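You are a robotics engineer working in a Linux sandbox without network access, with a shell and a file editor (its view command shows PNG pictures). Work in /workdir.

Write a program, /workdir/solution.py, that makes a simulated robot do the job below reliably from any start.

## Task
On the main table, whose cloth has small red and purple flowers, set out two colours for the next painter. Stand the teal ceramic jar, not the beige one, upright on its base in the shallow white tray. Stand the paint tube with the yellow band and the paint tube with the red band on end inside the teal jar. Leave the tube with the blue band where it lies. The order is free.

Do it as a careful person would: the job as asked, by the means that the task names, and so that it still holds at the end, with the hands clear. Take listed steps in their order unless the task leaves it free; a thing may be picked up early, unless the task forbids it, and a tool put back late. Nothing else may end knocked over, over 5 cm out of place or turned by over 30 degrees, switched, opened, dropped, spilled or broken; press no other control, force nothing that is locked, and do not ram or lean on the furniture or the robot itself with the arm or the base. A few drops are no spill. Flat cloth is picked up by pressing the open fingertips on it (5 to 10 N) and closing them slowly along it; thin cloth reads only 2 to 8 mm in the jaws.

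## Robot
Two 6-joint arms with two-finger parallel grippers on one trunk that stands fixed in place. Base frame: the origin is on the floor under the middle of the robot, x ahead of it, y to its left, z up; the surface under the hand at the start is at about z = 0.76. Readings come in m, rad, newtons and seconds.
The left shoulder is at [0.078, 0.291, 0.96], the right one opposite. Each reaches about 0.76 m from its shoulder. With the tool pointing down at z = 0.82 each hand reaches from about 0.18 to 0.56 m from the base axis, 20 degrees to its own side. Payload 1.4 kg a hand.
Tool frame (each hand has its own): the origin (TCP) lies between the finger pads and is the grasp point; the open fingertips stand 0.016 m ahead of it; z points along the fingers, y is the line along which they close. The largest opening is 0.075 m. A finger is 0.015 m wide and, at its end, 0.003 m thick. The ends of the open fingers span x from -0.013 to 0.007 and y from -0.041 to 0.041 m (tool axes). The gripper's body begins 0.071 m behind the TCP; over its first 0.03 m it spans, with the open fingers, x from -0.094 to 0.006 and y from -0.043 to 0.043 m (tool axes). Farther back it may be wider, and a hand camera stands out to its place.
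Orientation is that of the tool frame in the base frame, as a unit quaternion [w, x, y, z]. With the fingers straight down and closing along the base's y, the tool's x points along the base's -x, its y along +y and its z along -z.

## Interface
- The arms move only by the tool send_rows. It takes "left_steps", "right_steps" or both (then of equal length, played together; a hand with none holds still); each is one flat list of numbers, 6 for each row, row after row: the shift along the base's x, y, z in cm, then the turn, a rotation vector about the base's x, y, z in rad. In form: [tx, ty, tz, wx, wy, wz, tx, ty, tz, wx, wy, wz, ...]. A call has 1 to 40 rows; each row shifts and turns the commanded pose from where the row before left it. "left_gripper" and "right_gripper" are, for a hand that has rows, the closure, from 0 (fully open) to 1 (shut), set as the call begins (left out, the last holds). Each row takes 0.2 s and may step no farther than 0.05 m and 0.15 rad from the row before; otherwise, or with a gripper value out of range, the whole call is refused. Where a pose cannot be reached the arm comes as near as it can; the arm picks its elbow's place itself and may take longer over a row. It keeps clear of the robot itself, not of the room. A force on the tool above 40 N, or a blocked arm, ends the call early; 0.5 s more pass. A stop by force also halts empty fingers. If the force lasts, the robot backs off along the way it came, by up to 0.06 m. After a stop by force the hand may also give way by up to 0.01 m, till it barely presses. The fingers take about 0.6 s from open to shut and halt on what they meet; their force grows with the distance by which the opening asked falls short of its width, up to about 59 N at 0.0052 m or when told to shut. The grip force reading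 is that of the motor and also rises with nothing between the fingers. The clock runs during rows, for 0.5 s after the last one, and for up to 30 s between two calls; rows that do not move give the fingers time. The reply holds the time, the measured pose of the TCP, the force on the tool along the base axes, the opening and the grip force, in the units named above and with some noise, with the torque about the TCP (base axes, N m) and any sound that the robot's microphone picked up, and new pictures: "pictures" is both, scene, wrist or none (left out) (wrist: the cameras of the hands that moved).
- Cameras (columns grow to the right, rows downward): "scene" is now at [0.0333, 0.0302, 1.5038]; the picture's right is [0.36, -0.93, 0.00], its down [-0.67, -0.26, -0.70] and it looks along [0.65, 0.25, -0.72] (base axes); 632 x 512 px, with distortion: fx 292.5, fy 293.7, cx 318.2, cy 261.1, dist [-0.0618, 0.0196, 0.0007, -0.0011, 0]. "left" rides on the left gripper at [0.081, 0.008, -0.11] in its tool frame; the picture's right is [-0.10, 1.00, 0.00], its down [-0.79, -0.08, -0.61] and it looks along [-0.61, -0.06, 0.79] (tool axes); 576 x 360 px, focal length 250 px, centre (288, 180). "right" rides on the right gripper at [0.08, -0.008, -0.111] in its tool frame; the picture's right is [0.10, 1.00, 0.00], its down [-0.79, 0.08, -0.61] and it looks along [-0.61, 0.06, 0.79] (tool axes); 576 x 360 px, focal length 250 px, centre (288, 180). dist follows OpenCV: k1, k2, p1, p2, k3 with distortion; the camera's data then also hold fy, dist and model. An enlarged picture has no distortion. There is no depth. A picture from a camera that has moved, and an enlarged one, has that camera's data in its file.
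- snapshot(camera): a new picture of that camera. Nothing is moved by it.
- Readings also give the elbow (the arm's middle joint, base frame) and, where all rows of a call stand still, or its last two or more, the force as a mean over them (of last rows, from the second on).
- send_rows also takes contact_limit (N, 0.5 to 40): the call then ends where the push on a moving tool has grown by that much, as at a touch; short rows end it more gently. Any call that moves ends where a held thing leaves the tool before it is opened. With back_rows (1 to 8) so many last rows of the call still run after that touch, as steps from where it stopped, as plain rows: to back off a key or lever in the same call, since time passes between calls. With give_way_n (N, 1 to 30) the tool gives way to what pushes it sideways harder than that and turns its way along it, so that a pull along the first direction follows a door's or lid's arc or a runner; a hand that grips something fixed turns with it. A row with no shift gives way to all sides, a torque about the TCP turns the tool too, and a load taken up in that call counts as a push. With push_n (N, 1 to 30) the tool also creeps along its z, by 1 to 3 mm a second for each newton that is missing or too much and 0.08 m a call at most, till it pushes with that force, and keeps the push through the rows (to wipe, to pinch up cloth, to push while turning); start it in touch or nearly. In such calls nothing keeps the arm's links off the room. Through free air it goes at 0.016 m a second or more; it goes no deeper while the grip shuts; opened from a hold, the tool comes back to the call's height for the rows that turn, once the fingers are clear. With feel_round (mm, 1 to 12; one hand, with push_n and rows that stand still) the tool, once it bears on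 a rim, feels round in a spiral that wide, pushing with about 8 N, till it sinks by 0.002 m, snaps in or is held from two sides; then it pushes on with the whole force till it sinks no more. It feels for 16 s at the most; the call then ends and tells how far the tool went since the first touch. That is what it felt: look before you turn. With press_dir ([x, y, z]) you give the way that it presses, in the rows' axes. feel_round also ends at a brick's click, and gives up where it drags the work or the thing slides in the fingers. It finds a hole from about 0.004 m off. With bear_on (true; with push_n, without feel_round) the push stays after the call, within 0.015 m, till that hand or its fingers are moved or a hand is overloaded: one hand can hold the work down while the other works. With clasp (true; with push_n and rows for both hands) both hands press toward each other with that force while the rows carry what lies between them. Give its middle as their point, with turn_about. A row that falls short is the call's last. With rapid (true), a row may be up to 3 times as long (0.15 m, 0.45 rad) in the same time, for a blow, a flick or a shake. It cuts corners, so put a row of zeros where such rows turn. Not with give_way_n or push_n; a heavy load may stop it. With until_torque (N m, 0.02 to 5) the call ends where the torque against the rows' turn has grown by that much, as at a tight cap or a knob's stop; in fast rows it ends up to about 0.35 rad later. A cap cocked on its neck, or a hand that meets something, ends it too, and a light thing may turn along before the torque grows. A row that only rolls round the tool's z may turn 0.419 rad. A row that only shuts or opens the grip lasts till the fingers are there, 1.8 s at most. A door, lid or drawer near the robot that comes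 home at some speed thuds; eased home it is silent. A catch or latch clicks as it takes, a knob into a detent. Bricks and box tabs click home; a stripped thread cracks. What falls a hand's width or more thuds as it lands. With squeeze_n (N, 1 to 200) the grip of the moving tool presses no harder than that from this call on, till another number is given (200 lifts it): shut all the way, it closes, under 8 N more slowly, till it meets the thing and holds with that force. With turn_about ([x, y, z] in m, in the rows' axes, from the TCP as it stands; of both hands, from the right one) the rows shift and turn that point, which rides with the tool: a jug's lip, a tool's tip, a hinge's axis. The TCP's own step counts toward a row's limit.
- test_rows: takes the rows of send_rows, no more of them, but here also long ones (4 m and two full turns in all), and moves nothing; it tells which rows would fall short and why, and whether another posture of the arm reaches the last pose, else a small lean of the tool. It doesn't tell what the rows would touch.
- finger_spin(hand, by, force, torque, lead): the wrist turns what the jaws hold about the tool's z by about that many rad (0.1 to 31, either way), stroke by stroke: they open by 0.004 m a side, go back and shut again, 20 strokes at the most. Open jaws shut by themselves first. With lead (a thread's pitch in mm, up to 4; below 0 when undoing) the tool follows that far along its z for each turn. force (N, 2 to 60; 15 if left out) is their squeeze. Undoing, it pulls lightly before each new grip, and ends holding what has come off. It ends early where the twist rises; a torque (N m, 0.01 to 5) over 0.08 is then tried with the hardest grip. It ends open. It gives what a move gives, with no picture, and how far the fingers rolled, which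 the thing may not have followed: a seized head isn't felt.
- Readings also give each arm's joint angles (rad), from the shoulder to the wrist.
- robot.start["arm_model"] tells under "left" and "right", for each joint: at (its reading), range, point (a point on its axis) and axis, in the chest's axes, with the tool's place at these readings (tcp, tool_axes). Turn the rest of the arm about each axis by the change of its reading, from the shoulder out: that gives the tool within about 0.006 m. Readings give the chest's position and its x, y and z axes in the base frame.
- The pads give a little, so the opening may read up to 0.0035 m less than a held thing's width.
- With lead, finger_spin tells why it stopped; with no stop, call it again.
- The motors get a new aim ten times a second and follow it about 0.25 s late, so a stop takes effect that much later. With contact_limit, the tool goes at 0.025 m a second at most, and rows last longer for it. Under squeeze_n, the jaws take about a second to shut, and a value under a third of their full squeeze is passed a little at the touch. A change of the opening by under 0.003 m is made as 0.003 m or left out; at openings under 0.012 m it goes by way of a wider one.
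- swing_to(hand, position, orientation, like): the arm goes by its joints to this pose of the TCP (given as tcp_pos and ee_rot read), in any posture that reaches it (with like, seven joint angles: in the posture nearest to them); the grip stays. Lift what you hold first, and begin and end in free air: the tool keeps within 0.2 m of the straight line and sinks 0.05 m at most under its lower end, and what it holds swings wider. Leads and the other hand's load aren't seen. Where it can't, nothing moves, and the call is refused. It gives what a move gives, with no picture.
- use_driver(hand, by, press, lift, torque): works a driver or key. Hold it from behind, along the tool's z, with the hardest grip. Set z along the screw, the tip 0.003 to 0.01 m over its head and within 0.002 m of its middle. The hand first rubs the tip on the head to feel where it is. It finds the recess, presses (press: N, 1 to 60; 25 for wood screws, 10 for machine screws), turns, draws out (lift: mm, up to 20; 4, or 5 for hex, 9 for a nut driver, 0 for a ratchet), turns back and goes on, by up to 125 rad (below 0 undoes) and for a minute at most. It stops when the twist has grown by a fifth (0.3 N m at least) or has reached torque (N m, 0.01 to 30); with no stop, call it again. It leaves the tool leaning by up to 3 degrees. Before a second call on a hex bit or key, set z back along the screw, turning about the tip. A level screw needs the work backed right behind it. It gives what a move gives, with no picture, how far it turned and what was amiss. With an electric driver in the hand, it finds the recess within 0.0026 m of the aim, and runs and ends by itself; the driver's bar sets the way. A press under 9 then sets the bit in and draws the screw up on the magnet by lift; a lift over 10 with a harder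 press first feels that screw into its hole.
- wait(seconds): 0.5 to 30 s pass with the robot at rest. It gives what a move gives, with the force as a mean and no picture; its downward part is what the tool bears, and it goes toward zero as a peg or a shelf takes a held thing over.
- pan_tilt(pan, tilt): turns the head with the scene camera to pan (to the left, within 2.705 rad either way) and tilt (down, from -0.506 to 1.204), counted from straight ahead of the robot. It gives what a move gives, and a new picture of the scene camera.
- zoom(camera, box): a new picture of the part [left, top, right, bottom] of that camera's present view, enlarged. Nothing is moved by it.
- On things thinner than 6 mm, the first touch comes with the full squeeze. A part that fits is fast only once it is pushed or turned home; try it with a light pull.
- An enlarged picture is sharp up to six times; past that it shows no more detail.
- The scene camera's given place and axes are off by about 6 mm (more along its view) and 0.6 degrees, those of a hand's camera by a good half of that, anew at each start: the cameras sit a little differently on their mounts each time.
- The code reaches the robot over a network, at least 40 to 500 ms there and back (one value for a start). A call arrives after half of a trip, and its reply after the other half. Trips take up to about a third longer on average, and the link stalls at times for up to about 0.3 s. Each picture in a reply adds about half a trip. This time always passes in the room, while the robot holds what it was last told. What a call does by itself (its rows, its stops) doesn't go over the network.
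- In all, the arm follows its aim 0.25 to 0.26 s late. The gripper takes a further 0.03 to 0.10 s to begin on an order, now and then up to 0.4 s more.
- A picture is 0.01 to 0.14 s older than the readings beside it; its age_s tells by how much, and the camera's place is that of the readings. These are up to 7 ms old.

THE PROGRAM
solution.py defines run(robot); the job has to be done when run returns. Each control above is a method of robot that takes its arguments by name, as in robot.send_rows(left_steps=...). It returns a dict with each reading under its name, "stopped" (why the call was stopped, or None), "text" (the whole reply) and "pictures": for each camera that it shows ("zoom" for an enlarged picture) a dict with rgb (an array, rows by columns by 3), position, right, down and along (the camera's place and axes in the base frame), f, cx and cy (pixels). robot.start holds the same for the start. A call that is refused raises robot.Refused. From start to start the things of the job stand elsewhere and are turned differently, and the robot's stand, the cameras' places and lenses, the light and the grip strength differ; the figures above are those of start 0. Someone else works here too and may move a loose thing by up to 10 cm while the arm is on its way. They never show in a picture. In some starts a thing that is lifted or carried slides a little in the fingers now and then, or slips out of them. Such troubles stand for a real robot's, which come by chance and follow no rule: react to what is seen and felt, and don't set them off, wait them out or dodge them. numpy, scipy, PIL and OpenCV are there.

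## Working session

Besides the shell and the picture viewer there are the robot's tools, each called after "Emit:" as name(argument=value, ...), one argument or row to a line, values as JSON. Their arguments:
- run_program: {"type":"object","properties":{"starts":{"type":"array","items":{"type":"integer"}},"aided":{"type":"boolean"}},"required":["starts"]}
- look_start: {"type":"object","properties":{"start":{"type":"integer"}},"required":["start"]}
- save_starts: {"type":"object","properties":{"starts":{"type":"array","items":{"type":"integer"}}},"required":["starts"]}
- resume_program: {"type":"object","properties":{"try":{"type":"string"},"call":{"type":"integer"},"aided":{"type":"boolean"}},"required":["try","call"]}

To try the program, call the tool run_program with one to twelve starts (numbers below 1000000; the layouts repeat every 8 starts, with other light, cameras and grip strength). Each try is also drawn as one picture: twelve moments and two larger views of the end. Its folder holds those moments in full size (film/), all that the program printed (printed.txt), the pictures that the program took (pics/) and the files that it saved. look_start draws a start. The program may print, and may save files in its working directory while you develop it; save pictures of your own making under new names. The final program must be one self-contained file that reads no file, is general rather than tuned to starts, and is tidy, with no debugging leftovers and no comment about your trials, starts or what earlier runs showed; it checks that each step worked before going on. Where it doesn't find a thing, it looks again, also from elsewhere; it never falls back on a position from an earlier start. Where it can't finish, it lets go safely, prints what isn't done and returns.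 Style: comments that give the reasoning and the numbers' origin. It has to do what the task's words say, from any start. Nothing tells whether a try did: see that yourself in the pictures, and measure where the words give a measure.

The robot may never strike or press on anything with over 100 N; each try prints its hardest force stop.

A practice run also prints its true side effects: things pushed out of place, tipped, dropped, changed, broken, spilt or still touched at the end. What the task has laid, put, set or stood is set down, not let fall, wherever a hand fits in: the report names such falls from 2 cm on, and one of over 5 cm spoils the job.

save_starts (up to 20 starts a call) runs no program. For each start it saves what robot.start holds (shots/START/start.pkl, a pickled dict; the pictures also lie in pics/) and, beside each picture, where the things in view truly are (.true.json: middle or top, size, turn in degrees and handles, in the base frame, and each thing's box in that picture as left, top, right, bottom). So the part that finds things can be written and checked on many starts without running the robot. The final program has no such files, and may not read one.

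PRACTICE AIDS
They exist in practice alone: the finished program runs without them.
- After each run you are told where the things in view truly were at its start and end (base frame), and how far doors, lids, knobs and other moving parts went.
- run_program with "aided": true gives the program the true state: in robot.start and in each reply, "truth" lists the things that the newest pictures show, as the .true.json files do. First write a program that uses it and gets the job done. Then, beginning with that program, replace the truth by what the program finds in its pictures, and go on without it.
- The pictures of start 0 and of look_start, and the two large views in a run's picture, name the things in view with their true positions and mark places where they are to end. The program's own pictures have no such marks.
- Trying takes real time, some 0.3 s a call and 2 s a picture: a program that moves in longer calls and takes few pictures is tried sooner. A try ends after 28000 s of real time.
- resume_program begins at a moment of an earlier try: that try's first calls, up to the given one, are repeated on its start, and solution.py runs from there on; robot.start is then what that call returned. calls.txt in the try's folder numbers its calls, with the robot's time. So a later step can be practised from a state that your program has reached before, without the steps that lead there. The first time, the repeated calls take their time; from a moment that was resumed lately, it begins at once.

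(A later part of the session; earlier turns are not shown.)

```bash
cd /workdir && cat src/a_base.py src/d_arm.py
```

```text
"""Stands the teal jar in the white tray, and the yellow and the red paint tube in the jar.

Seeing.  Models of the things are fitted to colour edges in the pictures. The arms' readings
are off by millimetres and degrees, so the head's camera maps the flowered cloth, and the
hands' cameras find their true poses on that map.

The jar is wider than the fingers open, so it is carried by its wall, pinched at the rim.

A tube is shorter than the jar is deep, and a hand fits in only fingers first. So one hand
picks the tube off the cloth, and the other takes it over by its shoulder and lowers it.

Each step begins with a new look at the table. That checks the step before, and lets the job
go on from wherever a thing has slipped or been moved to.

Lengths are in metres, angles in radians, and poses in the base frame unless said otherwise.
"""

import copy
import itertools

import cv2
import numpy as np
from scipy.ndimage import grey_closing
from scipy.optimize import least_squares
from scipy.spatial import cKDTree
from scipy.spatial.transform import Rotation

TABLE = 0.76                      # height of the cloth, from the robot's data sheet
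UP = np.array([0.0, 0.0, 1.0])
deg = np.radians
norm = np.linalg.norm


class Retry(Exception):
    """A step did not work out; the table is looked at afresh before another go."""


# ---------------------------------------------------------------- geometry

def unit(v):
    return np.asarray(v, float) / norm(v)


def turn(rotvec):
    return cv2.Rodrigues(np.asarray(rotvec, float))[0]


def rotvec(R):
    return Rotation.from_matrix(R).as_rotvec()


def heading(angle):
    return np.array([np.cos(angle), np.sin(angle), 0.0])


def bearing(v):
    return np.arctan2(v[1], v[0])


def aligning(direction, to):
    """The least turn that brings one direction onto another."""
    return Rotation.align_vectors([to], [direction])[0].as_matrix()


class Pose:
    """A place p and axes R (columns). a @ b chains poses; a(points) maps points."""

    def __init__(self, p=(0, 0, 0), R=np.eye(3)):
        self.p, self.R = np.array(p, float), np.array(R, float)

    def __call__(self, points):
        return np.asarray(points, float) @ self.R.T + self.p

    def __matmul__(self, other):
        return Pose(self(other.p), self.R @ other.R)

    def inv(self):
        return Pose(-self.R.T @ self.p, self.R.T)

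    def moved(self, shift, spin=(0, 0, 0)):
        return Pose(self.p + shift, turn(spin) @ self.R)

    def plus(self, step):
        return self.moved(step[:3], step[3:])

    def minus(self, other):
        """The shift and turn (base axes) that lead from other to this pose."""
        return np.r_[self.p - other.p, rotvec(self.R @ other.R.T)]


def tool_axes(azimuth, tilt, side=0.0):
    """Fingers down, swung by tilt towards azimuth and by side round that direction."""
    return turn(UP * azimuth) @ turn([side, 0, 0]) @ turn([0, -tilt, 0]) @ np.diag([-1.0, 1, -1])


def ring(radius, z, count=48):
    a = np.linspace(0, 2 * np.pi, count, endpoint=False)
    return np.c_[radius * np.cos(a), radius * np.sin(a), np.full(count, z)]


# ---------------------------------------------------------------- the arms

OPEN = 0.075                              # the largest opening; all three from the data sheet
TIP = np.array([0.001, 0, 0.016])         # middle of the fingers' ends, in the tool frame
TIP_CORNER = np.array([0.007, 0, 0.016])  # their corner on the camera's side


def finger_points(opening):
    """The fingers' edges in the tool frame, as enlarged side views show them.

    A finger is a wedge: straight on the camera's side, sloping at 45 degrees on the
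    other, and a quarter of its length thick.
    """
    back = np.linspace(0, 0.075, 16)      # distance from the tip
    points = [np.c_[0.007 - across * (0.012 + back),
                    sign * (opening / 2 + outer * (0.0025 + 0.25 * back)), TIP[2] - back]
              for across in np.linspace(0, 1, 5) for outer in (0, 1) for sign in (-1, 1)]
    return np.vstack(points)


def body_points():
    """The gripper's body (data sheet), the wrist and the camera (pictures), in the tool frame."""
    boxes = (((-0.094, -0.043, -0.101), (0.006, 0.043, -0.071)),
             ((-0.125, -0.035, -0.2), (0.02, 0.035, -0.14)),
             ((0.0, -0.015, -0.125), (0.07, 0.015, -0.11)),
             ((0.066, -0.02, -0.125), (0.095, 0.02, -0.097)))
    return np.vstack([list(itertools.product(*np.linspace(a, b, 5).T)) for a, b in boxes])


BODY = body_points()


def eased(rows):
    """Shares of a way that begin and end gently, and step no faster than `rows` even ones."""
    return (1 - np.cos(np.linspace(0, np.pi, int(rows * np.pi / 2) + 1)[1:])) / 2


class Arm:
    """One arm: its kinematics, and what is known of how far its readings are off."""

    JOINTS = [0, 1, 3, 4, 5, 6]     # the third of the seven readings is a dummy
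    SHOULDER, ELBOW = 1, 2
    STIFFNESS = np.array([80, 80, 80, 10, 10, 10])     # N m a radian, by the sag under a load

    def __init__(self, start, side):
        self.side, self.sign = side, 1 if side == "left" else -1
        model = start["arm_model"][side]
        chest = Pose(start["chest position"], np.transpose(start["chest axes"]))
        self.zero = np.array(model["at"])[self.JOINTS]
        self.low, self.high = np.array(model["range"])[self.JOINTS].T
        # The forearm has a crook: the arm is straight where the elbow reads 0.24. Near
        # that, a millimetre of reach swings the joints about and the hand jumps.
        self.low[self.ELBOW] = 0.4
        self.axes = np.array([unit(chest.R @ model["axis"][j]) for j in self.JOINTS])
        self.points = chest(model["point"])[self.JOINTS]
        self.home = chest @ Pose(model["tcp"],
                                 Rotation.from_matrix(np.transpose(model["tool_axes"])).as_matrix())
        self.sightings = []          # (joint angles, true pose minus reading), by the cloth ...
        self.hints = []              # ... and the latest such pair by the jar, if it is newer
        self.read(start)
        self.command = self.reading
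        self.given_mount = self.reading.inv() @ View(start["pictures"][side]).pose
        self.mount = self.given_mount
        self.load = None             # the thing in the fingers ...
        self.hold = None             # ... its pose in the tool frame ...
        self.sure = False            # ... and whether that can be relied on

    def read(self, reply):
        w, x, y, z = reply[self.side + "_ee_rot"]
        self.reading = Pose(reply[self.side + "_tcp_pos"],
                            Rotation.from_quat([x, y, z, w]).as_matrix())
        self.q = np.array(reply[self.side + "_joint angles"])[self.JOINTS]
        self.width = reply[self.side + "_width"]
        self.grip_force = reply[self.side + "_finger_force"]

    def forward(self, q):
        """The tool's pose at joint angles q, and its Jacobian."""
        link, axes, points = Pose(), [], []
        for axis, point, angle in zip(self.axes, self.points, q - self.zero):
            axes.append(link.R @ axis)
            points.append(link(point))
            R = turn(axis * angle)
            link = link @ Pose(point - R @ point, R)
        tool = link @ self.home
        return tool, np.c_[np.cross(axes, tool.p - np.array(points)), axes].T

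    def inverse(self, pose, q=None):
        """The joint angles that come nearest to a pose, and how far short they fall."""
        if q is None:      # start from a middling posture that faces the pose
            swing = (self.azimuth(pose.p) - self.azimuth(self.home.p)) * self.axes[0, 2]
            q = np.array([self.zero[0] + swing, 0.7, 1.4, 0.4, 1.57, 0.0])
        weight = np.array([1, 1, 1, 0.2, 0.2, 0.2])      # a radian counts as 0.2 m
        for _ in range(60):
            tool, J = self.forward(q)
            miss, J = pose.minus(tool) * weight, J * weight[:, None]
            if norm(miss) < 1e-4:
                break
            step = J.T @ np.linalg.solve(J @ J.T + (2e-5 + 0.02 * norm(miss)) * np.eye(6), miss)
            q = np.clip(q + step * min(1, 0.5 / np.abs(step).max()),
                        self.low + 0.01, self.high - 0.01)
        return q, norm(miss)

    def azimuth(self, point):
        return bearing(point - self.points[0])

    def distance(self, point):
        return norm((point - self.points[0])[:2])

    def reaches(self, pose, bend=0.6):
        """Whether the true pose can be taken, with enough bend of the elbow to correct it.

        The joints keep 0.06 rad from their ends, which is about what their readings are off.
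        """
        q, short = self.inverse(self.as_read(pose))
        return (short < 5e-4 and q[self.ELBOW] > bend
                and min((q - self.low).min(), (self.high - q).min()) > 0.06)

    def within_reach(self, pose):
        """The pose, drawn back by up to 4 cm if the arm would have to stretch too far for it."""
        for back in np.arange(0, 0.041, 0.001):
            nearer = pose.moved(-back * heading(self.azimuth(pose.p)))
            if self.reaches(nearer, 0.5):
                break
        return nearer

    def error_causes(self, q):
        """What each cause of error does to the tool's pose at q.

        Their sizes add up to the data sheet's "some millimetres and 2 to 6 degrees".
        """
        tool, J = self.forward(q)
        zero, one = np.zeros((3, 3)), np.eye(3)
        return np.hstack([
            J * [0.008, 0.008, 0.008, 0.012, 0.012, 0.012],         # the joints' zeros
            J * J[2] * 0.03,                                        # sag, with gravity's lever
            np.vstack([tool.R, zero]) * 0.004,                      # the hand's shift ...
            np.vstack([zero, tool.R]) * 0.05,                       # ... and turn on the wrist
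            np.vstack([one, zero]) * 0.01,                          # the map's shift ...
            np.r_[np.cross(UP, tool.p), UP][:, None] * 0.01])       # ... and turn

    def error(self, q):
        """True pose minus reading at q: a Gaussian process over all the sightings."""
        sightings = self.sightings + self.hints
        if not sightings:
            return np.zeros(6)
        angles = np.array([s[0] for s in sightings] + [q])
        causes = np.vstack([self.error_causes(a) for a in angles])
        # What the causes leave over: 1.5 mm and 0.3 degrees, alike within half a radian.
        rest = np.diag(np.repeat([0.0015, 0.005], 3) ** 2)
        alike = np.exp(-((angles[:, None] - angles) ** 2).sum(2) / 0.5)
        cover = causes @ causes.T + np.kron(alike, rest)
        # The joints' play has changed since the older sightings: the last one counts most.
        noise = np.kron(np.diag([0.5] * (len(sightings) - 1) + [0.01]), rest)
        seen = np.concatenate([s[1] for s in sightings])
        return cover[-6:, :-6] @ np.linalg.solve(cover[:-6, :-6] + noise, seen)

    def sighted(self, camera, reading, q):
        """Takes note of where the cloth showed the hand's camera to be at a reading."""
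        error = (camera @ self.mount.inv()).minus(reading)
        # Sightings from nearly the same posture are replaced; the newest ten suffice.
        self.sightings = [s for s in self.sightings if norm(s[0] - q) > 0.15][-9:] + [(q, error)]
        self.hints = []

    def hinted(self, tool):
        """Takes note of where the jar shows the tool to be. That is rough, so it is not kept."""
        self.hints = [(self.q, tool.minus(self.reading))]

    def tool(self):
        """The tool's true pose."""
        return self.reading.plus(self.error(self.q))

    def as_read(self, pose):
        """What the readings will say when the tool truly has this pose."""
        q = self.inverse(pose)[0]
        q = self.inverse(pose.plus(-self.error(q)), q)[0]      # the errors go by the read angles
        return pose.plus(-self.error(q))

    def opening(self, width):
        """The order that opens the fingers so far."""
        return {self.side + "_gripper": float(np.clip(1 - width / OPEN, 0, 1))}

    def aims(self):
        """The joint angles of the commanded pose."""
        return self.inverse(self.command, self.q)[0]

    def points_at_risk(self):
        """The hand and what it holds, in the tool frame."""
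        load = [self.hold(self.load.surface()[::3])] if self.load else []
        return np.vstack([finger_points(self.width)[::2], BODY, *load])

    def take(self, thing):
        """Notes that the fingers hold a thing, which is where it was last seen."""
        self.load, self.hold, self.sure = thing, self.tool().inv() @ thing.pose, True

    def off_middle(self, tube):
        """How far a tube's axis passes from the middle between the pads, along their line."""
        pose = self.tool().inv() @ tube.pose
        return pose([pose.inv()(TIP)[0], 0, 0])[1]

    def holds(self):
        """Whether the fingers press on something other than each other, beyond the noise."""
        return self.width > 0.002 and self.grip_force > 0.8

    def fit_mount(self, views):
        """Shifts the camera's given mount so that the open fingertips lie where it sees them."""
        # The fingers stand still in the pictures; only they are dark in all of them.
        grey = np.max([view.rgb.max(2) for view in views], 0)
        view, rays = copy.copy(views[0]), []
        view.pose = self.mount
        for sign in (-1, 1):
            x, y = view.project([0, sign * OPEN / 2, TIP[2]]).astype(int) - 30
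            crop = cv2.resize(grey[y:y + 90, x:x + 60], None, fx=4, fy=4,
                              interpolation=cv2.INTER_CUBIC)
            dark, light = np.percentile(crop, (8, 80))
            _, labels, stats, _ = cv2.connectedComponentsWithStats(
                (crop < 0.6 * dark + 0.4 * light).astype(np.uint8))
            rows, columns = np.nonzero(labels == 1 + np.argmax(stats[1:, cv2.CC_STAT_AREA]))
            rays.append(view.rays([x + (columns[rows < rows.min() + 8].mean() - 1.5) / 4,
                                   y + (rows.min() - 2) / 4]))
        # The tips' middles are the opening and a finger's thickness apart: that gives the range.
        far = np.linalg.lstsq(np.c_[-rays[0], rays[1]], [0, OPEN + 0.004, 0], rcond=None)[0]
        seen = self.mount.p + (far[0] * rays[0] + far[1] * rays[1]) / 2
        # The camera sees the tips' corners; blur takes 1.5 mm off them.
        shift = TIP_CORNER - [0.0005, 0, 0.0015] - seen
        print("  mount", self.side, np.round(shift * 1000, 1))
        if norm(shift) < 0.025:       # five times the usual error: beyond it, a false sighting
            self.mount = self.mount.moved(shift)


class Body:
    """The robot's controls, in true poses: moves, grips and located pictures."""

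    def __init__(self, robot, things):
        self.robot, self.things = robot, things
        self.arms = [Arm(robot.start, side) for side in ("left", "right")]
        self.overview = View(robot.start["pictures"]["scene"])
        self.scene_error = np.zeros(6)
        self.cloth = None

    def note(self, reply):
        for arm in self.arms:
            arm.read(reply)
        return reply

    def play(self, paths, **options):
        """Sends the arms' commands through lists of poses. Returns why it stopped, if it did."""
        rows = {arm: [] for arm in paths}
        for k in range(max(map(len, paths.values()))):
            poses = {arm: path[min(k, len(path) - 1)] for arm, path in paths.items()}
            steps = {arm: pose.minus(arm.command) for arm, pose in poses.items()}
            # A row may step 0.05 m and 0.15 rad at the most.
            parts = 1 + int(max(max(norm(s[:3]) / 0.048, norm(s[3:]) / 0.145)
                                for s in steps.values()))
            for arm in paths:
                rows[arm] += [steps[arm] * [100, 100, 100, 1, 1, 1] / parts] * parts
                arm.command = poses[arm]
        for first in range(0, max(map(len, rows.values())), 40):      # 40 rows a call
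            steps = {arm.side + "_steps": np.ravel(rows[arm][first:first + 40]).tolist()
                     for arm in paths}
            reply = self.note(self.robot.send_rows(**steps, **options))
            if reply["stopped"] or "out of reach" in reply["text"]:
                for arm in paths:
                    arm.command = arm.reading
                print("  stopped", reply["stopped"] or "out of reach")
                return reply["stopped"] or "out of reach"
        return None

    def move(self, paths, **options):
        stopped = self.play(paths, **options)
        if stopped:
            raise Retry(f"a move ended early ({stopped})")

    def clearance(self, points, but=()):
        """The least distance from points to the things on the table, up to 0.1 m."""
        but = [*but, *(arm.load for arm in self.arms)]
        others = [t.pose(t.surface()) for t in self.things if t.pose is not None and t not in but]
        if not others:
            return 0.1
        gaps, _ = cKDTree(np.vstack(others)).query(points, distance_upper_bound=0.1)
        return min(gaps.min(), 0.1)

    def route(self, arm, goal, step):
        """Rows that turn the joints evenly, in an arc as high as the things ask for.

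        A straight line, instead, may run a joint into its end.
        """
        start, end = arm.aims(), arm.inverse(arm.as_read(goal))[0]
        midway, hand = (start + end) / 2, arm.points_at_risk()

        def poses(shares):
            return [arm.forward(start + (end - start) * k + 4 * k * (1 - k) * bulge)[0]
                    for k in shares]

        for lift in (0, 0.04, 0.08, 0.14):
            bulge = arm.inverse(arm.forward(midway)[0].moved(UP * lift), midway)[0] - midway
            fine = poses(np.linspace(0, 1, 21))
            swept = [pose.plus(arm.error(midway))(hand) for pose in fine[::2]]
            gaps = [min(self.clearance(points), points[:, 2].min() - TABLE) for points in swept]
            # The hand trails its command by a centimetre or two.
            if min(gaps) > min(0.035, 0.9 * gaps[0], 0.9 * gaps[-1]):
                break
        print("  route", arm.side, lift, np.round([gaps[0], min(gaps), gaps[-1]], 3))
        if min(gaps[1:]) < 0:
            raise Retry("the hand's way would run into the table")
        rate = np.array([b.minus(a) for a, b in zip(fine, fine[1:])]) * 20
        # A row of `step` metres may turn by 3.5 times as many radians.
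        rows = max(norm(rate[:, :3], axis=1).max(), norm(rate[:, 3:], axis=1).max() / 3.5) / step
        return poses(eased(rows + 1))

    def travel(self, goals, **options):
        """A long move through the air, of one arm or both; slower with a load."""
        self.move({arm: self.route(arm, goal, 0.025 if arm.load else 0.038)
                   for arm, goal in goals.items()}, **options)
        # A stop under load leaves the robot's aim off the command. Friction alone leaves a
        # light hand within 10 mm and 0.03 rad of it; past that, the reading is the better guess.
        for arm in goals:
            lead = arm.command.minus(arm.reading)
            if not isinstance(arm.load, Jar) and (norm(lead[:3]) > 0.015 or norm(lead[3:]) > 0.04):
                print("  anchored", (1000 * lead).round())
                arm.command = arm.reading

    def line(self, arm, goal, step=0.012):
        """A straight move. The joints' aims keep their lead, which carries the load."""
        lead = arm.aims() - arm.q
        change = arm.as_read(goal).minus(arm.reading)
        rows = int(max(norm(change[:3]), norm(change[3:]) / 4) / step) + 1
        path, start, q = [], arm.forward(arm.q)[0], arm.q
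        for share in eased(rows):
            q = arm.inverse(start.plus(change * share), q)[0]
            path.append(arm.forward(np.clip(q + lead, arm.low, arm.high))[0])
        # A stretched arm swings on for about a second, by more than its readings show.
        self.move({arm: path + path[-1:] * (5 if q[arm.ELBOW] < 0.8 else 1)})

    def settle(self, arm, goal, within=0.002, step=0.012, tries=5):
        """A straight move, repeated till the joints' friction leaves it close enough."""
        for attempt in range(tries):
            miss = goal.minus(arm.tool())
            if norm(miss[:3]) < within and norm(miss[3:]) < deg(2.5):
                break
            # Later corrections are damped: a sticking joint breaks loose with a jump.
            self.line(arm, arm.tool().plus(miss * (0.7 if attempt else 1)), step)
        return norm(goal.p - arm.tool().p)

    def home_in(self, arm, aim, within, rounds=5):
        """Moves to the pose that aim() takes from a new picture, till one shows it reached.

        The joints have play, so the readings alone do not tell where a small move has ended.
        """
        for _ in range(rounds):
            goal = aim()
            print("  off", (1000 * (arm.tool().p - goal.p)).round(1))
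            if norm(goal.p - arm.tool().p) < within:
                return
            self.settle(arm, goal, 0.8 * within, 0.008)
        if norm(aim().p - arm.tool().p) > 2 * within:
            raise Retry("the hand does not get to its place")

    def rise(self, arm, height, step=0.012):
        """Lifts till the hand has truly risen: friction swallows up to 3 cm of a move."""
        goal = arm.tool().moved(UP * (height + 0.006))
        # A stretched arm rises stiff, from the shoulder: if its elbow gave, the hand would dip.
        if arm.inverse(arm.as_read(goal))[0][arm.ELBOW] < 0.8:
            q, lever = arm.q.copy(), arm.forward(arm.q)[1][2, arm.SHOULDER]
            q[arm.SHOULDER] += (height + 0.006) / lever
            goal = arm.forward(q)[0].plus(arm.tool().minus(arm.forward(arm.q)[0]))
        for _ in range(5):
            if goal.p[2] - arm.tool().p[2] < 0.012:
                return
            self.line(arm, goal, step)
        raise Retry("the hand does not rise")

    def back_off(self, arm):
        """Draws the open fingers straight back from what lies between them."""
        self.line(arm, arm.tool().moved(-0.07 * arm.tool().R[:, 2]), 0.015)

    def bear(self, arm, weight):
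        """Winds the soft joints up to carry a weight, or unwinds them, with the hand at rest."""
        aims, lead = arm.aims(), arm.forward(arm.q)[1][2] * weight / arm.STIFFNESS
        self.move({arm: [arm.forward(np.clip(aims + lead * k, arm.low, arm.high))[0]
                         for k in np.linspace(0.2, 1, 5)]})

    def grip(self, arm, opening):
        """Sets the fingers' opening, standing still while they move (1.1 s at the worst)."""
        self.play({arm: [arm.command] * 3}, **arm.opening(opening))

    def pinch(self, arm, tube, width):
        """Closes on a tube of about that width till it is held with 4 to 8 N; it caves in at 12.

        The fingers move by whole millimetres, three at the least, and each past the touch adds
        3.5 N. Where they touch and end short of their order they take three more, whatever limit
        is set on the squeeze. So each try ends with a least step, of which only 2 mm are ordered.
        """
        # The steps may straddle 4 N, so a little less will do as the tries go on.
        for enough in np.linspace(4.2, 3.3, 10):
            self.grip(arm, width + 0.006)
            self.grip(arm, width + 0.003)
            self.grip(arm, arm.width - 0.002)
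            print("  pinch", arm.width, arm.grip_force)
            if arm.grip_force > enough:
                arm.take(tube)
                arm.hold.p[1] -= arm.off_middle(tube)      # closing has centred it
                return
            touching = arm.grip_force > 0.6      # free fingers read less
            width = arm.width - 0.001 if touching else min(width, arm.width - 0.002)
        raise Retry(f"the fingers got no hold on the {tube.name}")

    def turn_head(self, pan, tilt):
        reply = self.note(self.robot.pan_tilt(pan=pan, tilt=tilt))
        self.overview = self.scene_view(reply["pictures"]["scene"])

    def scene_view(self, picture):
        view = View(picture)
        view.pose = view.pose.plus(self.scene_error)
        return view

    def enlarge(self, camera, whole, point, half):
        """A picture of the part within half metres of a point, enlarged six times at the most."""
        width, height = whole.size
        x = np.clip(half / whole.pixel_size(point), width / 12, width / 2 - 1)
        y = x * height / width
        u, v = np.clip(whole.project(point), (x, y), (width - x, height - y))
        box = [int(u - x), int(v - y), int(u + x), int(v + y)]
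        return self.robot.zoom(camera=camera, box=box)["pictures"]["zoom"]

    def scene(self, point, half):
        return self.scene_view(self.enlarge("scene", self.overview, point, half))

    def hand_view(self, arm):
        """A picture from a hand's camera, located by the cloth where enough of it shows."""
        view = View(self.robot.snapshot(camera=arm.side)["pictures"][arm.side])
        arm.reading = view.pose @ arm.given_mount.inv()      # newer than the last move's
        view.pose = arm.tool() @ arm.mount
        view.matches = self.cloth.locate(view)
        if view.matches:
            print("  guess", arm.side, (1000 * (view.pose @ arm.mount.inv()).minus(arm.tool())).round())
            arm.sighted(view.pose, arm.reading, arm.q)
        return view

    def hand_closeup(self, arm, whole, point, half):
        view = View(self.enlarge(arm.side, whole, point, half))
        view.pose = whole.pose
        return view
```

```bash
cd /workdir && sed -n 1,380p src/e_job.py
```

```text
# ---------------------------------------------------------------- the job

CARRY = 0.042     # height of the carried jar: low, should it slip, but 17 mm over the tray's rim
CRADLE = 0.033    # the opening that takes a tube's shoulder in, with 5 mm to spare on each side
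GAP = 0.012       # under a tube as it is let go: any deeper, the fingers would fill the jar's mouth
STEPS = 30        # the job takes five steps; the others are for setbacks ...
PATIENCE = 8      # ... of which no more than this many may be alike


class Job(Body):

    def __init__(self, robot):
        self.jar, self.tray = Jar(), Tray()
        self.tubes = [Tube("yellow"), Tube("red")]
        super().__init__(robot, [self.jar, self.tray, *self.tubes, Tube("blue")])
        self.calibrated = False
        self.jar_home = None       # where the jar stood when it was lifted
        self.inside = []           # the tubes that stand in the jar ...
        self.caps = []             # ... and where their caps are

    # ------------------------------------------------------------ looking

    def park(self, *arms):
        """Beside the robot and high, the hands hide nothing of the table from the head."""
        goals = {arm: Pose([0.25, 0.47 * arm.sign, 1.0], tool_axes(0.7 * arm.sign, 0.25))
                 for arm in arms or self.arms}
        for arm, goal in goals.items():
            if norm(goal.p - arm.tool().p) > 0.05:
                self.travel({arm: goal})

    def table_views(self):
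        """Four enlarged pictures, of about 1 mm a pixel, cover all that the arms reach."""
        return [self.scene(np.array([x, y, TABLE]), 0.31)
                for x, y in ((0.75, 0.17), (0.75, -0.25), (0.38, 0.17), (0.38, -0.22))]

    def in_tray(self, point, margin=0.0):
        """Whether a point lies over the tray's floor, by a margin."""
        return self.tray.pose is not None and np.all(
            np.abs(self.tray.pose.inv()(point)[:2]) < Tray.INSIDE - margin)

    def resting(self, thing, pose):
        """The like pose in which the thing rests on the cloth, or on the tray's floor."""
        thing.pose = thing.level(pose)
        raised = thing is not self.tray and self.in_tray(thing.middle())
        return thing.pose.moved(UP * Tray.FLOOR * raised)

    def search(self, thing, views, slack=ON_TABLE):
        """Finds a thing that rests on the table or in the tray; its pose is None if it is not."""
        last, found = thing.pose, [(0.0, None)]
        for view in views:
            if last is not None and view.shows(view.project(last.p), 40):
                thing.pose = self.resting(thing, last)
                found.append((thing.fit([view], slack), thing.pose))
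        if max(f[0] for f in found) < 0.6:      # not plainly where it was: search everywhere
            for view in views:
                for guess in thing.guesses(view):
                    thing.pose = self.resting(thing, guess)
                    if view.shows(view.project(thing.middle())):
                        found.append((thing.fit([view], slack, thing.SEARCH), thing.pose))
        thing.quality, thing.pose = max(found, key=lambda f: f[0])
        if thing.quality < 0.42:                # flowers and clutter give nearly so many edges
            thing.pose = None
        return thing.pose is not None

    def survey(self, views):
        """Finds all the things, and maps the cloth between them."""
        for thing in [self.tray, *(t for t in self.things if t is not self.tray)]:
            self.search(thing, views)
        self.cloth = Cloth(views)
        for thing in self.things:
            if thing.pose is not None:
                self.cloth.cut_out(views[0], thing.pose(thing.corners()))
        print("  survey", *[f"{t.name[:3]} {(1000*t.middle()).round()} {np.degrees(bearing(t.pose.R[:,0])):.0f} {t.quality:.2f};" for t in self.things if t.pose is not None])

    def calibrate(self):
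        """Maps the cloth, and finds by it the errors of the cameras' mounts and of the arms."""
        self.park()
        self.turn_head(0.0, 0.9)
        views = self.table_views()
        self.survey(views)
        shots = []
        looks = {arm: [View(self.robot.start["pictures"][arm.side])] for arm in self.arms}
        # Two postures like those of the work, well above the jar, with much cloth in sight.
        for x, y, azimuth, tilt in ((0.36, 0.17, -0.3, 0.0), (0.45, 0.13, -0.2, 0.55)):
            self.travel({arm: Pose([x, y * arm.sign, 0.97], tool_axes(azimuth * arm.sign, tilt))
                         for arm in self.arms}, left_gripper=0.0, right_gripper=0.0)
            self.note(self.robot.wait(seconds=0.5))
            for arm in self.arms:
                view = self.hand_view(arm)
                looks[arm].append(view)
                if view.matches:
                    shots.append((arm, arm.reading, arm.q, view))
        for arm in self.arms:
            arm.fit_mount(looks[arm])
            arm.sightings = []

        # Seen from a head that leans other than it is said to, the map is skewed, and the
        # hands' pictures do not quite fit it. The lean that makes them fit is the true one.
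        eye, starts = self.overview.pose.p, [shot[3].pose for shot in shots]

        def misfit(x):
            gaps = [x[:2] / 0.02]
            for (*_, view), start, step in zip(shots, starts, x[2:].reshape(-1, 6)):
                view.pose = start.plus(step)
                rays = (view.matches[0] - eye) @ turn([x[0], x[1], 0]).T
                points = eye + rays * (TABLE - eye[2]) / rays[:, 2:]
                gaps.append((view.project(points) - view.matches[1]).ravel())
            return np.concatenate(gaps)

        x = least_squares(misfit, np.zeros(2 + 6 * len(shots)), loss="cauchy", f_scale=0.5,
                          x_scale=0.002).x
        misfit(x)
        self.correct_scene(views, [0, 0, 0, x[0], x[1], 0])
        # The head's height sets the map's scale. The tray's size is known, so a fit that is
        # free to lift it does that by as much as the head is lower than it is said to be.
        self.tray.pose = None
        seen = self.search(self.tray, views, (0.03, 0.03, 0.02, 0, 0, 0.5))
        lower = self.tray.pose.p[2] - TABLE if seen else 0.0
        self.correct_scene(views, [0, 0, -lower, 0, 0, 0])
        below, scale = np.array([*eye[:2], TABLE]), 1 - lower / (eye[2] - TABLE)
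        for arm, reading, q, view in shots:
            arm.sighted(Pose(below + (view.pose.p - below) * scale, view.pose.R), reading, q)
        self.survey(views)
        self.calibrated = True
        print("  scene", np.degrees(x[:2]).round(2), round(scale, 4), len(shots))

    def correct_scene(self, views, step):
        self.scene_error += step
        for view in views + [self.overview]:
            view.pose = view.pose.plus(np.array(step))

    def look_from_hands(self, thing):
        """Looks for a thing that the head does not see, with the hands' cameras."""
        for arm in self.arms:
            for x, y, azimuth in ((0.36, 0.15, -0.3), (0.45, 0.38, -0.3), (0.5, 0.02, 0.1)):
                R = tool_axes(azimuth * arm.sign, 0.2)
                self.travel({arm: Pose([x, y * arm.sign, 0.99], R)})
                if self.search(thing, [self.hand_view(arm)]):
                    self.park(arm)
                    return True
            self.park(arm)
        return False

    def nearest_arm(self, *things):
        return min(self.arms, key=lambda arm: max(arm.distance(t.pose.p) for t in things))

    def other(self, arm):
        return self.arms[arm is self.arms[0]]

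    def look_into_jar(self):
        """Looks down into the jar for the tubes' caps; their bands may be hidden from there."""
        jar, arm = self.jar, self.nearest_arm(self.jar)
        mouth = jar.pose(UP * Jar.HEIGHT)
        azimuth = arm.azimuth(mouth)
        # The camera looks past the fingers, so only a hand rolled aside lets it look down.
        R = tool_axes(azimuth, deg(30), deg(15) * arm.sign) @ turn(UP * deg(90) * arm.sign)
        eye = mouth + UP * 0.19 - 0.03 * heading(azimuth)
        self.travel({arm: Pose(eye - R @ arm.mount.p, R)}, **arm.opening(OPEN))
        view = self.hand_closeup(arm, self.hand_view(arm), mouth, 0.09)
        self.park(arm)
        jar.fit([view], ON_TABLE, 0.01)
        print("  peek", round(jar.quality, 2), [(1000 * (c - jar.pose.p)[:2]).round() for c in jar.caps(view)])
        return jar.caps(view)

    # ------------------------------------------------------------ the jar

    def rim_grip(self, arm, doubt):
        """The pose that pinches the jar's wall at one side, and its depth under the rim.

        The jar is wider than the fingers open, so one finger goes into it. The farther off
        it stands, the flatter the hand has to lie. The fingers' straight edges then dip under
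        the rim along a chord, which has to be short enough for the inner one to fit the curve.
        doubt: by how much the arm may reach farther than it seems so far.
        """
        mouth = self.jar.pose(UP * Jar.HEIGHT)
        offset = Jar.TOP - 0.004      # from the axis to the middle of the wall, along the chord
        tangent = arm.azimuth(mouth) + arm.sign * np.arcsin(offset / arm.distance(mouth))
        # From near to far: the hand's tilt and outward yaw, the chord's ends past and before
        # the place where the wall runs along the fingers, and the elbow's least bend. Tips that
        # stay farther short of that place than the last stage's ride over the rim as they shut.
        stages = [(40, 0, 0.011, 0.014, 0.8), (52, 0, 0.017, 0.021, 0.8),
                  (62, 0, 0.017, 0.021, 0.8), (65, 0, 0.014, 0.023, 0.62),
                  (71, 10, 0.007, 0.027, 0.62), (77, 10, -0.003, 0.033, 0.62),
                  (78, 10, -0.008, 0.036, 0.5), (80, 10, -0.013, 0.039, 0.5)]
        for tilt, yaw, past, before, bend in np.vstack([np.linspace(a, b, 8)
                                                        for a, b in zip(stages, stages[1:])]):
            azimuth, depth = tangent + arm.sign * deg(yaw), (past + before) / np.tan(deg(tilt))
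            ahead, R = heading(azimuth), tool_axes(azimuth, deg(tilt))
            corner = mouth + arm.sign * offset * np.cross(UP, ahead) + past * ahead
            # Rather 2 mm too deep, with a finger resting on the rim, than shutting above it.
            grip = Pose(corner - UP * (depth + 0.002) - R @ TIP_CORNER, R)
            if arm.reaches(grip, bend):
                break
        nearer = arm.within_reach(grip)
        print("  tilt", round(tilt), round(past, 4), round(bend, 2), depth.round(4), norm(nearer.p - grip.p).round(3))
        if norm(nearer.p - grip.p) > doubt:
            raise Retry("the jar is out of reach")
        return nearer, depth

    def steer_by_jar(self, arm, doubt):
        """Takes the hand's true place from the jar: a flat hand's camera sees no cloth."""
        view, jar = self.hand_view(arm), self.jar
        known = jar.pose
        quality = jar.fit([view], (doubt, doubt, doubt / 2, 0, 0, 0), doubt)
        seen, due = (pose(UP * Jar.HEIGHT) - view.pose.p for pose in (jar.pose, known))
        jar.pose = known
        print("  jar seen", round(quality, 2), np.round(1000 * (due - seen), 1), bool(view.matches), arm.q[2])
        if quality < 0.5 or norm(due - seen) > 0.03:      # more than the readings can be off
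            raise Retry("the jar is not where it was")
        # Seen from the side, its range rests on its width, which glare on a flank falsifies.
        # The joints tell the range better, so only the direction is taken from the picture.
        if not view.matches:
            seen *= norm(due) / norm(seen)
        arm.hinted(view.pose.moved(due - seen) @ arm.mount.inv())

    def pinch_jar(self, arm):
        """Shuts the fingers on the jar's wall. Returns how deep they are under the rim."""
        grip, depth = self.rim_grip(arm, 0.03)
        back = -heading(arm.azimuth(grip.p))
        # The first look is with a hand steep enough for its camera to show the whole jar.
        steeper = max(np.arccos(-grip.R[2, 2]) - deg(55), 0) * np.cross(back, UP)
        self.travel({arm: grip.moved(UP * 0.045 + back * 0.1, steeper)}, **arm.opening(0.045))
        # It closes in with the tips above the rim, and each look leaves less doubt.
        for above, short, within in ((0.022, 0.06, 0.008), (0.016, 0.0, 0.005)):
            self.steer_by_jar(arm, 0.02)
            grip, depth = self.rim_grip(arm, 0.025)
            self.settle(arm, grip.moved(UP * (depth + above) + back * short), within)
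        self.steer_by_jar(arm, 0.012)
        grip, depth = self.rim_grip(arm, 0.008)
        for _ in range(3):
            self.settle(arm, grip, 0.003, step=0.006, tries=3)
            self.steer_by_jar(arm, 0.006)
            miss = grip.p - arm.tool().p
            print("  miss", (1000 * miss).round(1))
            if norm(miss) < 0.007 and miss[2] > -depth / 4:
                break
        self.grip(arm, 0)
        print("  width", arm.width, arm.grip_force)
        if not 0.001 < arm.width < 0.02:      # the wall's curve holds them 2 to 11 mm apart
            raise Retry("the fingers missed the jar's wall")
        return depth

    def drag_jar(self, arm, way):
        """Draws the jar along, with its foot just off the cloth; on the cloth it would tip."""
        start = arm.tool()
        for shift, lift in ((0.015 * unit(way), 0.008), (way, 0.008), (way, 0.002)):
            self.settle(arm, start.moved(shift + UP * lift), 0.003, step=0.005, tries=3)
        self.grip(arm, 0.03)
        self.rise(arm, 0.05)

    def see_held_jar(self, arm):
        """The hand's camera tells how the jar hangs in the fingers, the head's where both are."""
        jar, view = self.jar, self.hand_view(arm)
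        jar.pose = arm.tool() @ arm.hold
        if jar.fit([view], (0.005, 0.005, 0.005, 0.1, 0.1, 0), 0.014) > 0.5:
            arm.take(jar)
        print("  held", round(jar.quality, 2), arm.width)
        jar.pose = arm.tool() @ arm.hold
        scene = self.scene(jar.pose.p, 0.19)
        if jar.fit([scene], (0.02, 0.02, 0.001, 0.03, 0.03, 0), 0.02) > 0.5:
            arm.hinted(jar.pose @ arm.hold.inv())
        print("  head", round(jar.quality, 2), jar.pose.p, jar.pose.R[:, 2])
        return scene

    def jar_goal(self, arm, spot):
        """The tool's pose at which the held jar stands upright at a spot."""
        now = arm.tool() @ arm.hold
        swing = turn(UP * (arm.azimuth(spot) - arm.azimuth(now.p)))
        return Pose(spot, swing @ aligning(now.R[:, 2], UP) @ now.R) @ arm.hold.inv()

    def set_jar_down(self, arm, spot):
        goal = self.jar_goal(arm, spot)
        self.settle(arm, goal.moved(UP * 0.012), 0.005, step=0.008, tries=3)
        self.line(arm, goal, 0.004)
        # As the joints unwind the hand sinks, till the jar's whole weight is on its base.
        self.bear(arm, -Jar.WEIGHT)
        print("  down", (1000 * arm.tool().minus(goal)).round())
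        self.jar.pose, arm.load = arm.tool() @ arm.hold, None
        self.grip(arm, 0.03)
        self.rise(arm, 0.06)

    def carry_jar(self, arm, spot):
        """Brings the held jar to above a spot."""
        self.see_held_jar(arm)
        self.rise(arm, TABLE + CARRY - self.jar.pose.p[2])
        self.settle(arm, self.jar_goal(arm, [*spot[:2], TABLE + CARRY]), 0.008, 0.015, tries=3)

    def put_jar_back(self, arm):
        self.carry_jar(arm, self.jar_home)
        self.set_jar_down(arm, self.jar_home)

    def jar_to_tray(self, arm):
        """Sets the held jar down in the middle of the tray, once that is seen to lie under it."""
        tray = self.tray
        for _ in range(3):
            known = tray.pose
            self.carry_jar(arm, known.p)
            if not self.search(tray, [self.see_held_jar(arm)]):
                tray.pose = known
                if not self.search(tray, self.table_views()):
                    break
            print("  tray", tray.quality, tray.pose.p)
            if norm(tray.pose.p - known.p) < 0.02:      # the foot has 24 mm to spare each side
                return self.set_jar_down(arm, tray.pose(UP * Tray.FLOOR))
        self.put_jar_back(arm)
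        raise Retry("the tray is not where it was")

    def move_jar(self):
        jar, arm = self.jar, self.nearest_arm(self.jar, self.tray)
        # The jar's weight levers at the shallow hold that a stretched arm has to take. So a far
        # jar is first drawn nearer, as far as the cloth is free, and then taken anew.
        if self.pinch_jar(arm) < 0.025:
            for way in np.outer((0.06, 0.04, 0.02), -heading(arm.azimuth(jar.pose.p))):
                if self.clearance(jar.pose(jar.surface()) + way, [jar]) > 0.02:
                    return self.drag_jar(arm, way)
        arm.take(jar)
        self.jar_home = jar.pose.p
        self.bear(arm, Jar.WEIGHT)
        self.rise(arm, CARRY)
        self.jar_to_tray(arm)

    # ------------------------------------------------------------ the tubes

    @staticmethod
    def tube_grip(tube, tilt, side, reverse, opening):
        """The pose that takes a lying tube by its band, where it balances.

        The fingers go as deep as leaves their lowest corner 2 mm above the tube's underside.
        None, if they then do not get past its axis.
        """
        R = tool_axes(bearing(-tube.pose.R[:, 0]) + np.pi * reverse, tilt, side)
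        drop = -((finger_points(opening) - [0, 0, TIP[2]]) @ R[2]).min()
        bite = (0.007 - drop) / -R[2, 2]
        return Pose(tube.middle() - R @ [0, 0, TIP[2] - bite], R) if bite > 0 else None

    def choose_tube_grip(self, arm, tube, reverse):
        """The clearance and style of the plainest grip that is in reach and clear of things.

        Leaning outward by 14 degrees the hand reaches well and still gets past the tube's axis.
        The openings leave 8 or, between close neighbours, 3 mm on each side of the band.
        """
        best = (0.0, None)
        angles = itertools.product(np.arange(-12, 45, 4), np.arange(-18, 19, 6))
        for tilt, side in deg(sorted(angles, key=lambda a: abs(a[0] - 14) + 2.5 * abs(a[1]))):
            for opening in (0.044, 0.034):
                style = (tilt, side, reverse, opening)
                grip = self.tube_grip(tube, *style)
                if grip is None:
                    continue
                if not (arm.reaches(grip, 0.75) and arm.reaches(grip.moved(UP * 0.07), 0.5)):
                    break
                gap = self.clearance(grip(np.vstack([finger_points(opening), BODY])), [tube])
                if gap > 0.005:
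                    return gap, style
                best = max(best, (gap, style), key=lambda b: b[0])
        return best

    def pick_tube(self, arm, tube, style):
        """Comes down on a lying tube, looking at it anew on the way, and lifts it."""
        print("  style", arm.side, np.degrees(style[:2]).round(), style[2:])
        self.travel({arm: self.tube_grip(tube, *style).moved(UP * 0.07)}, **arm.opening(style[3]))

        def aim():
            before, whole = tube.middle(), self.hand_view(arm)
            quality = tube.fit([self.hand_closeup(arm, whole, before, 0.07)], ON_TABLE)
            print("  tube seen", round(quality, 2), np.round(1000 * (tube.middle() - before), 1), bool(whole.matches))
            if quality < 0.35:
                raise Retry(f"the {tube.name} is not where it was")
            # Along the tube 4 mm do not matter, and close views disagree by nearly as much.
            slide = (tube.middle() - before) @ tube.pose.R[:, 0]
            if abs(slide) < 0.004 and whole.matches:
                tube.pose = tube.pose @ Pose([-slide, 0, 0])
            return self.tube_grip(tube, *style)

        self.settle(arm, aim().moved(UP * 0.026), 0.0025, 0.008)      # the tips just above it
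        self.home_in(arm, aim, 0.002)
        self.pinch(arm, tube, 0.0285)      # the band is 28 mm wide at its far edge
        self.rise(arm, 0.06)

    def see_held_tube(self, arm):
```

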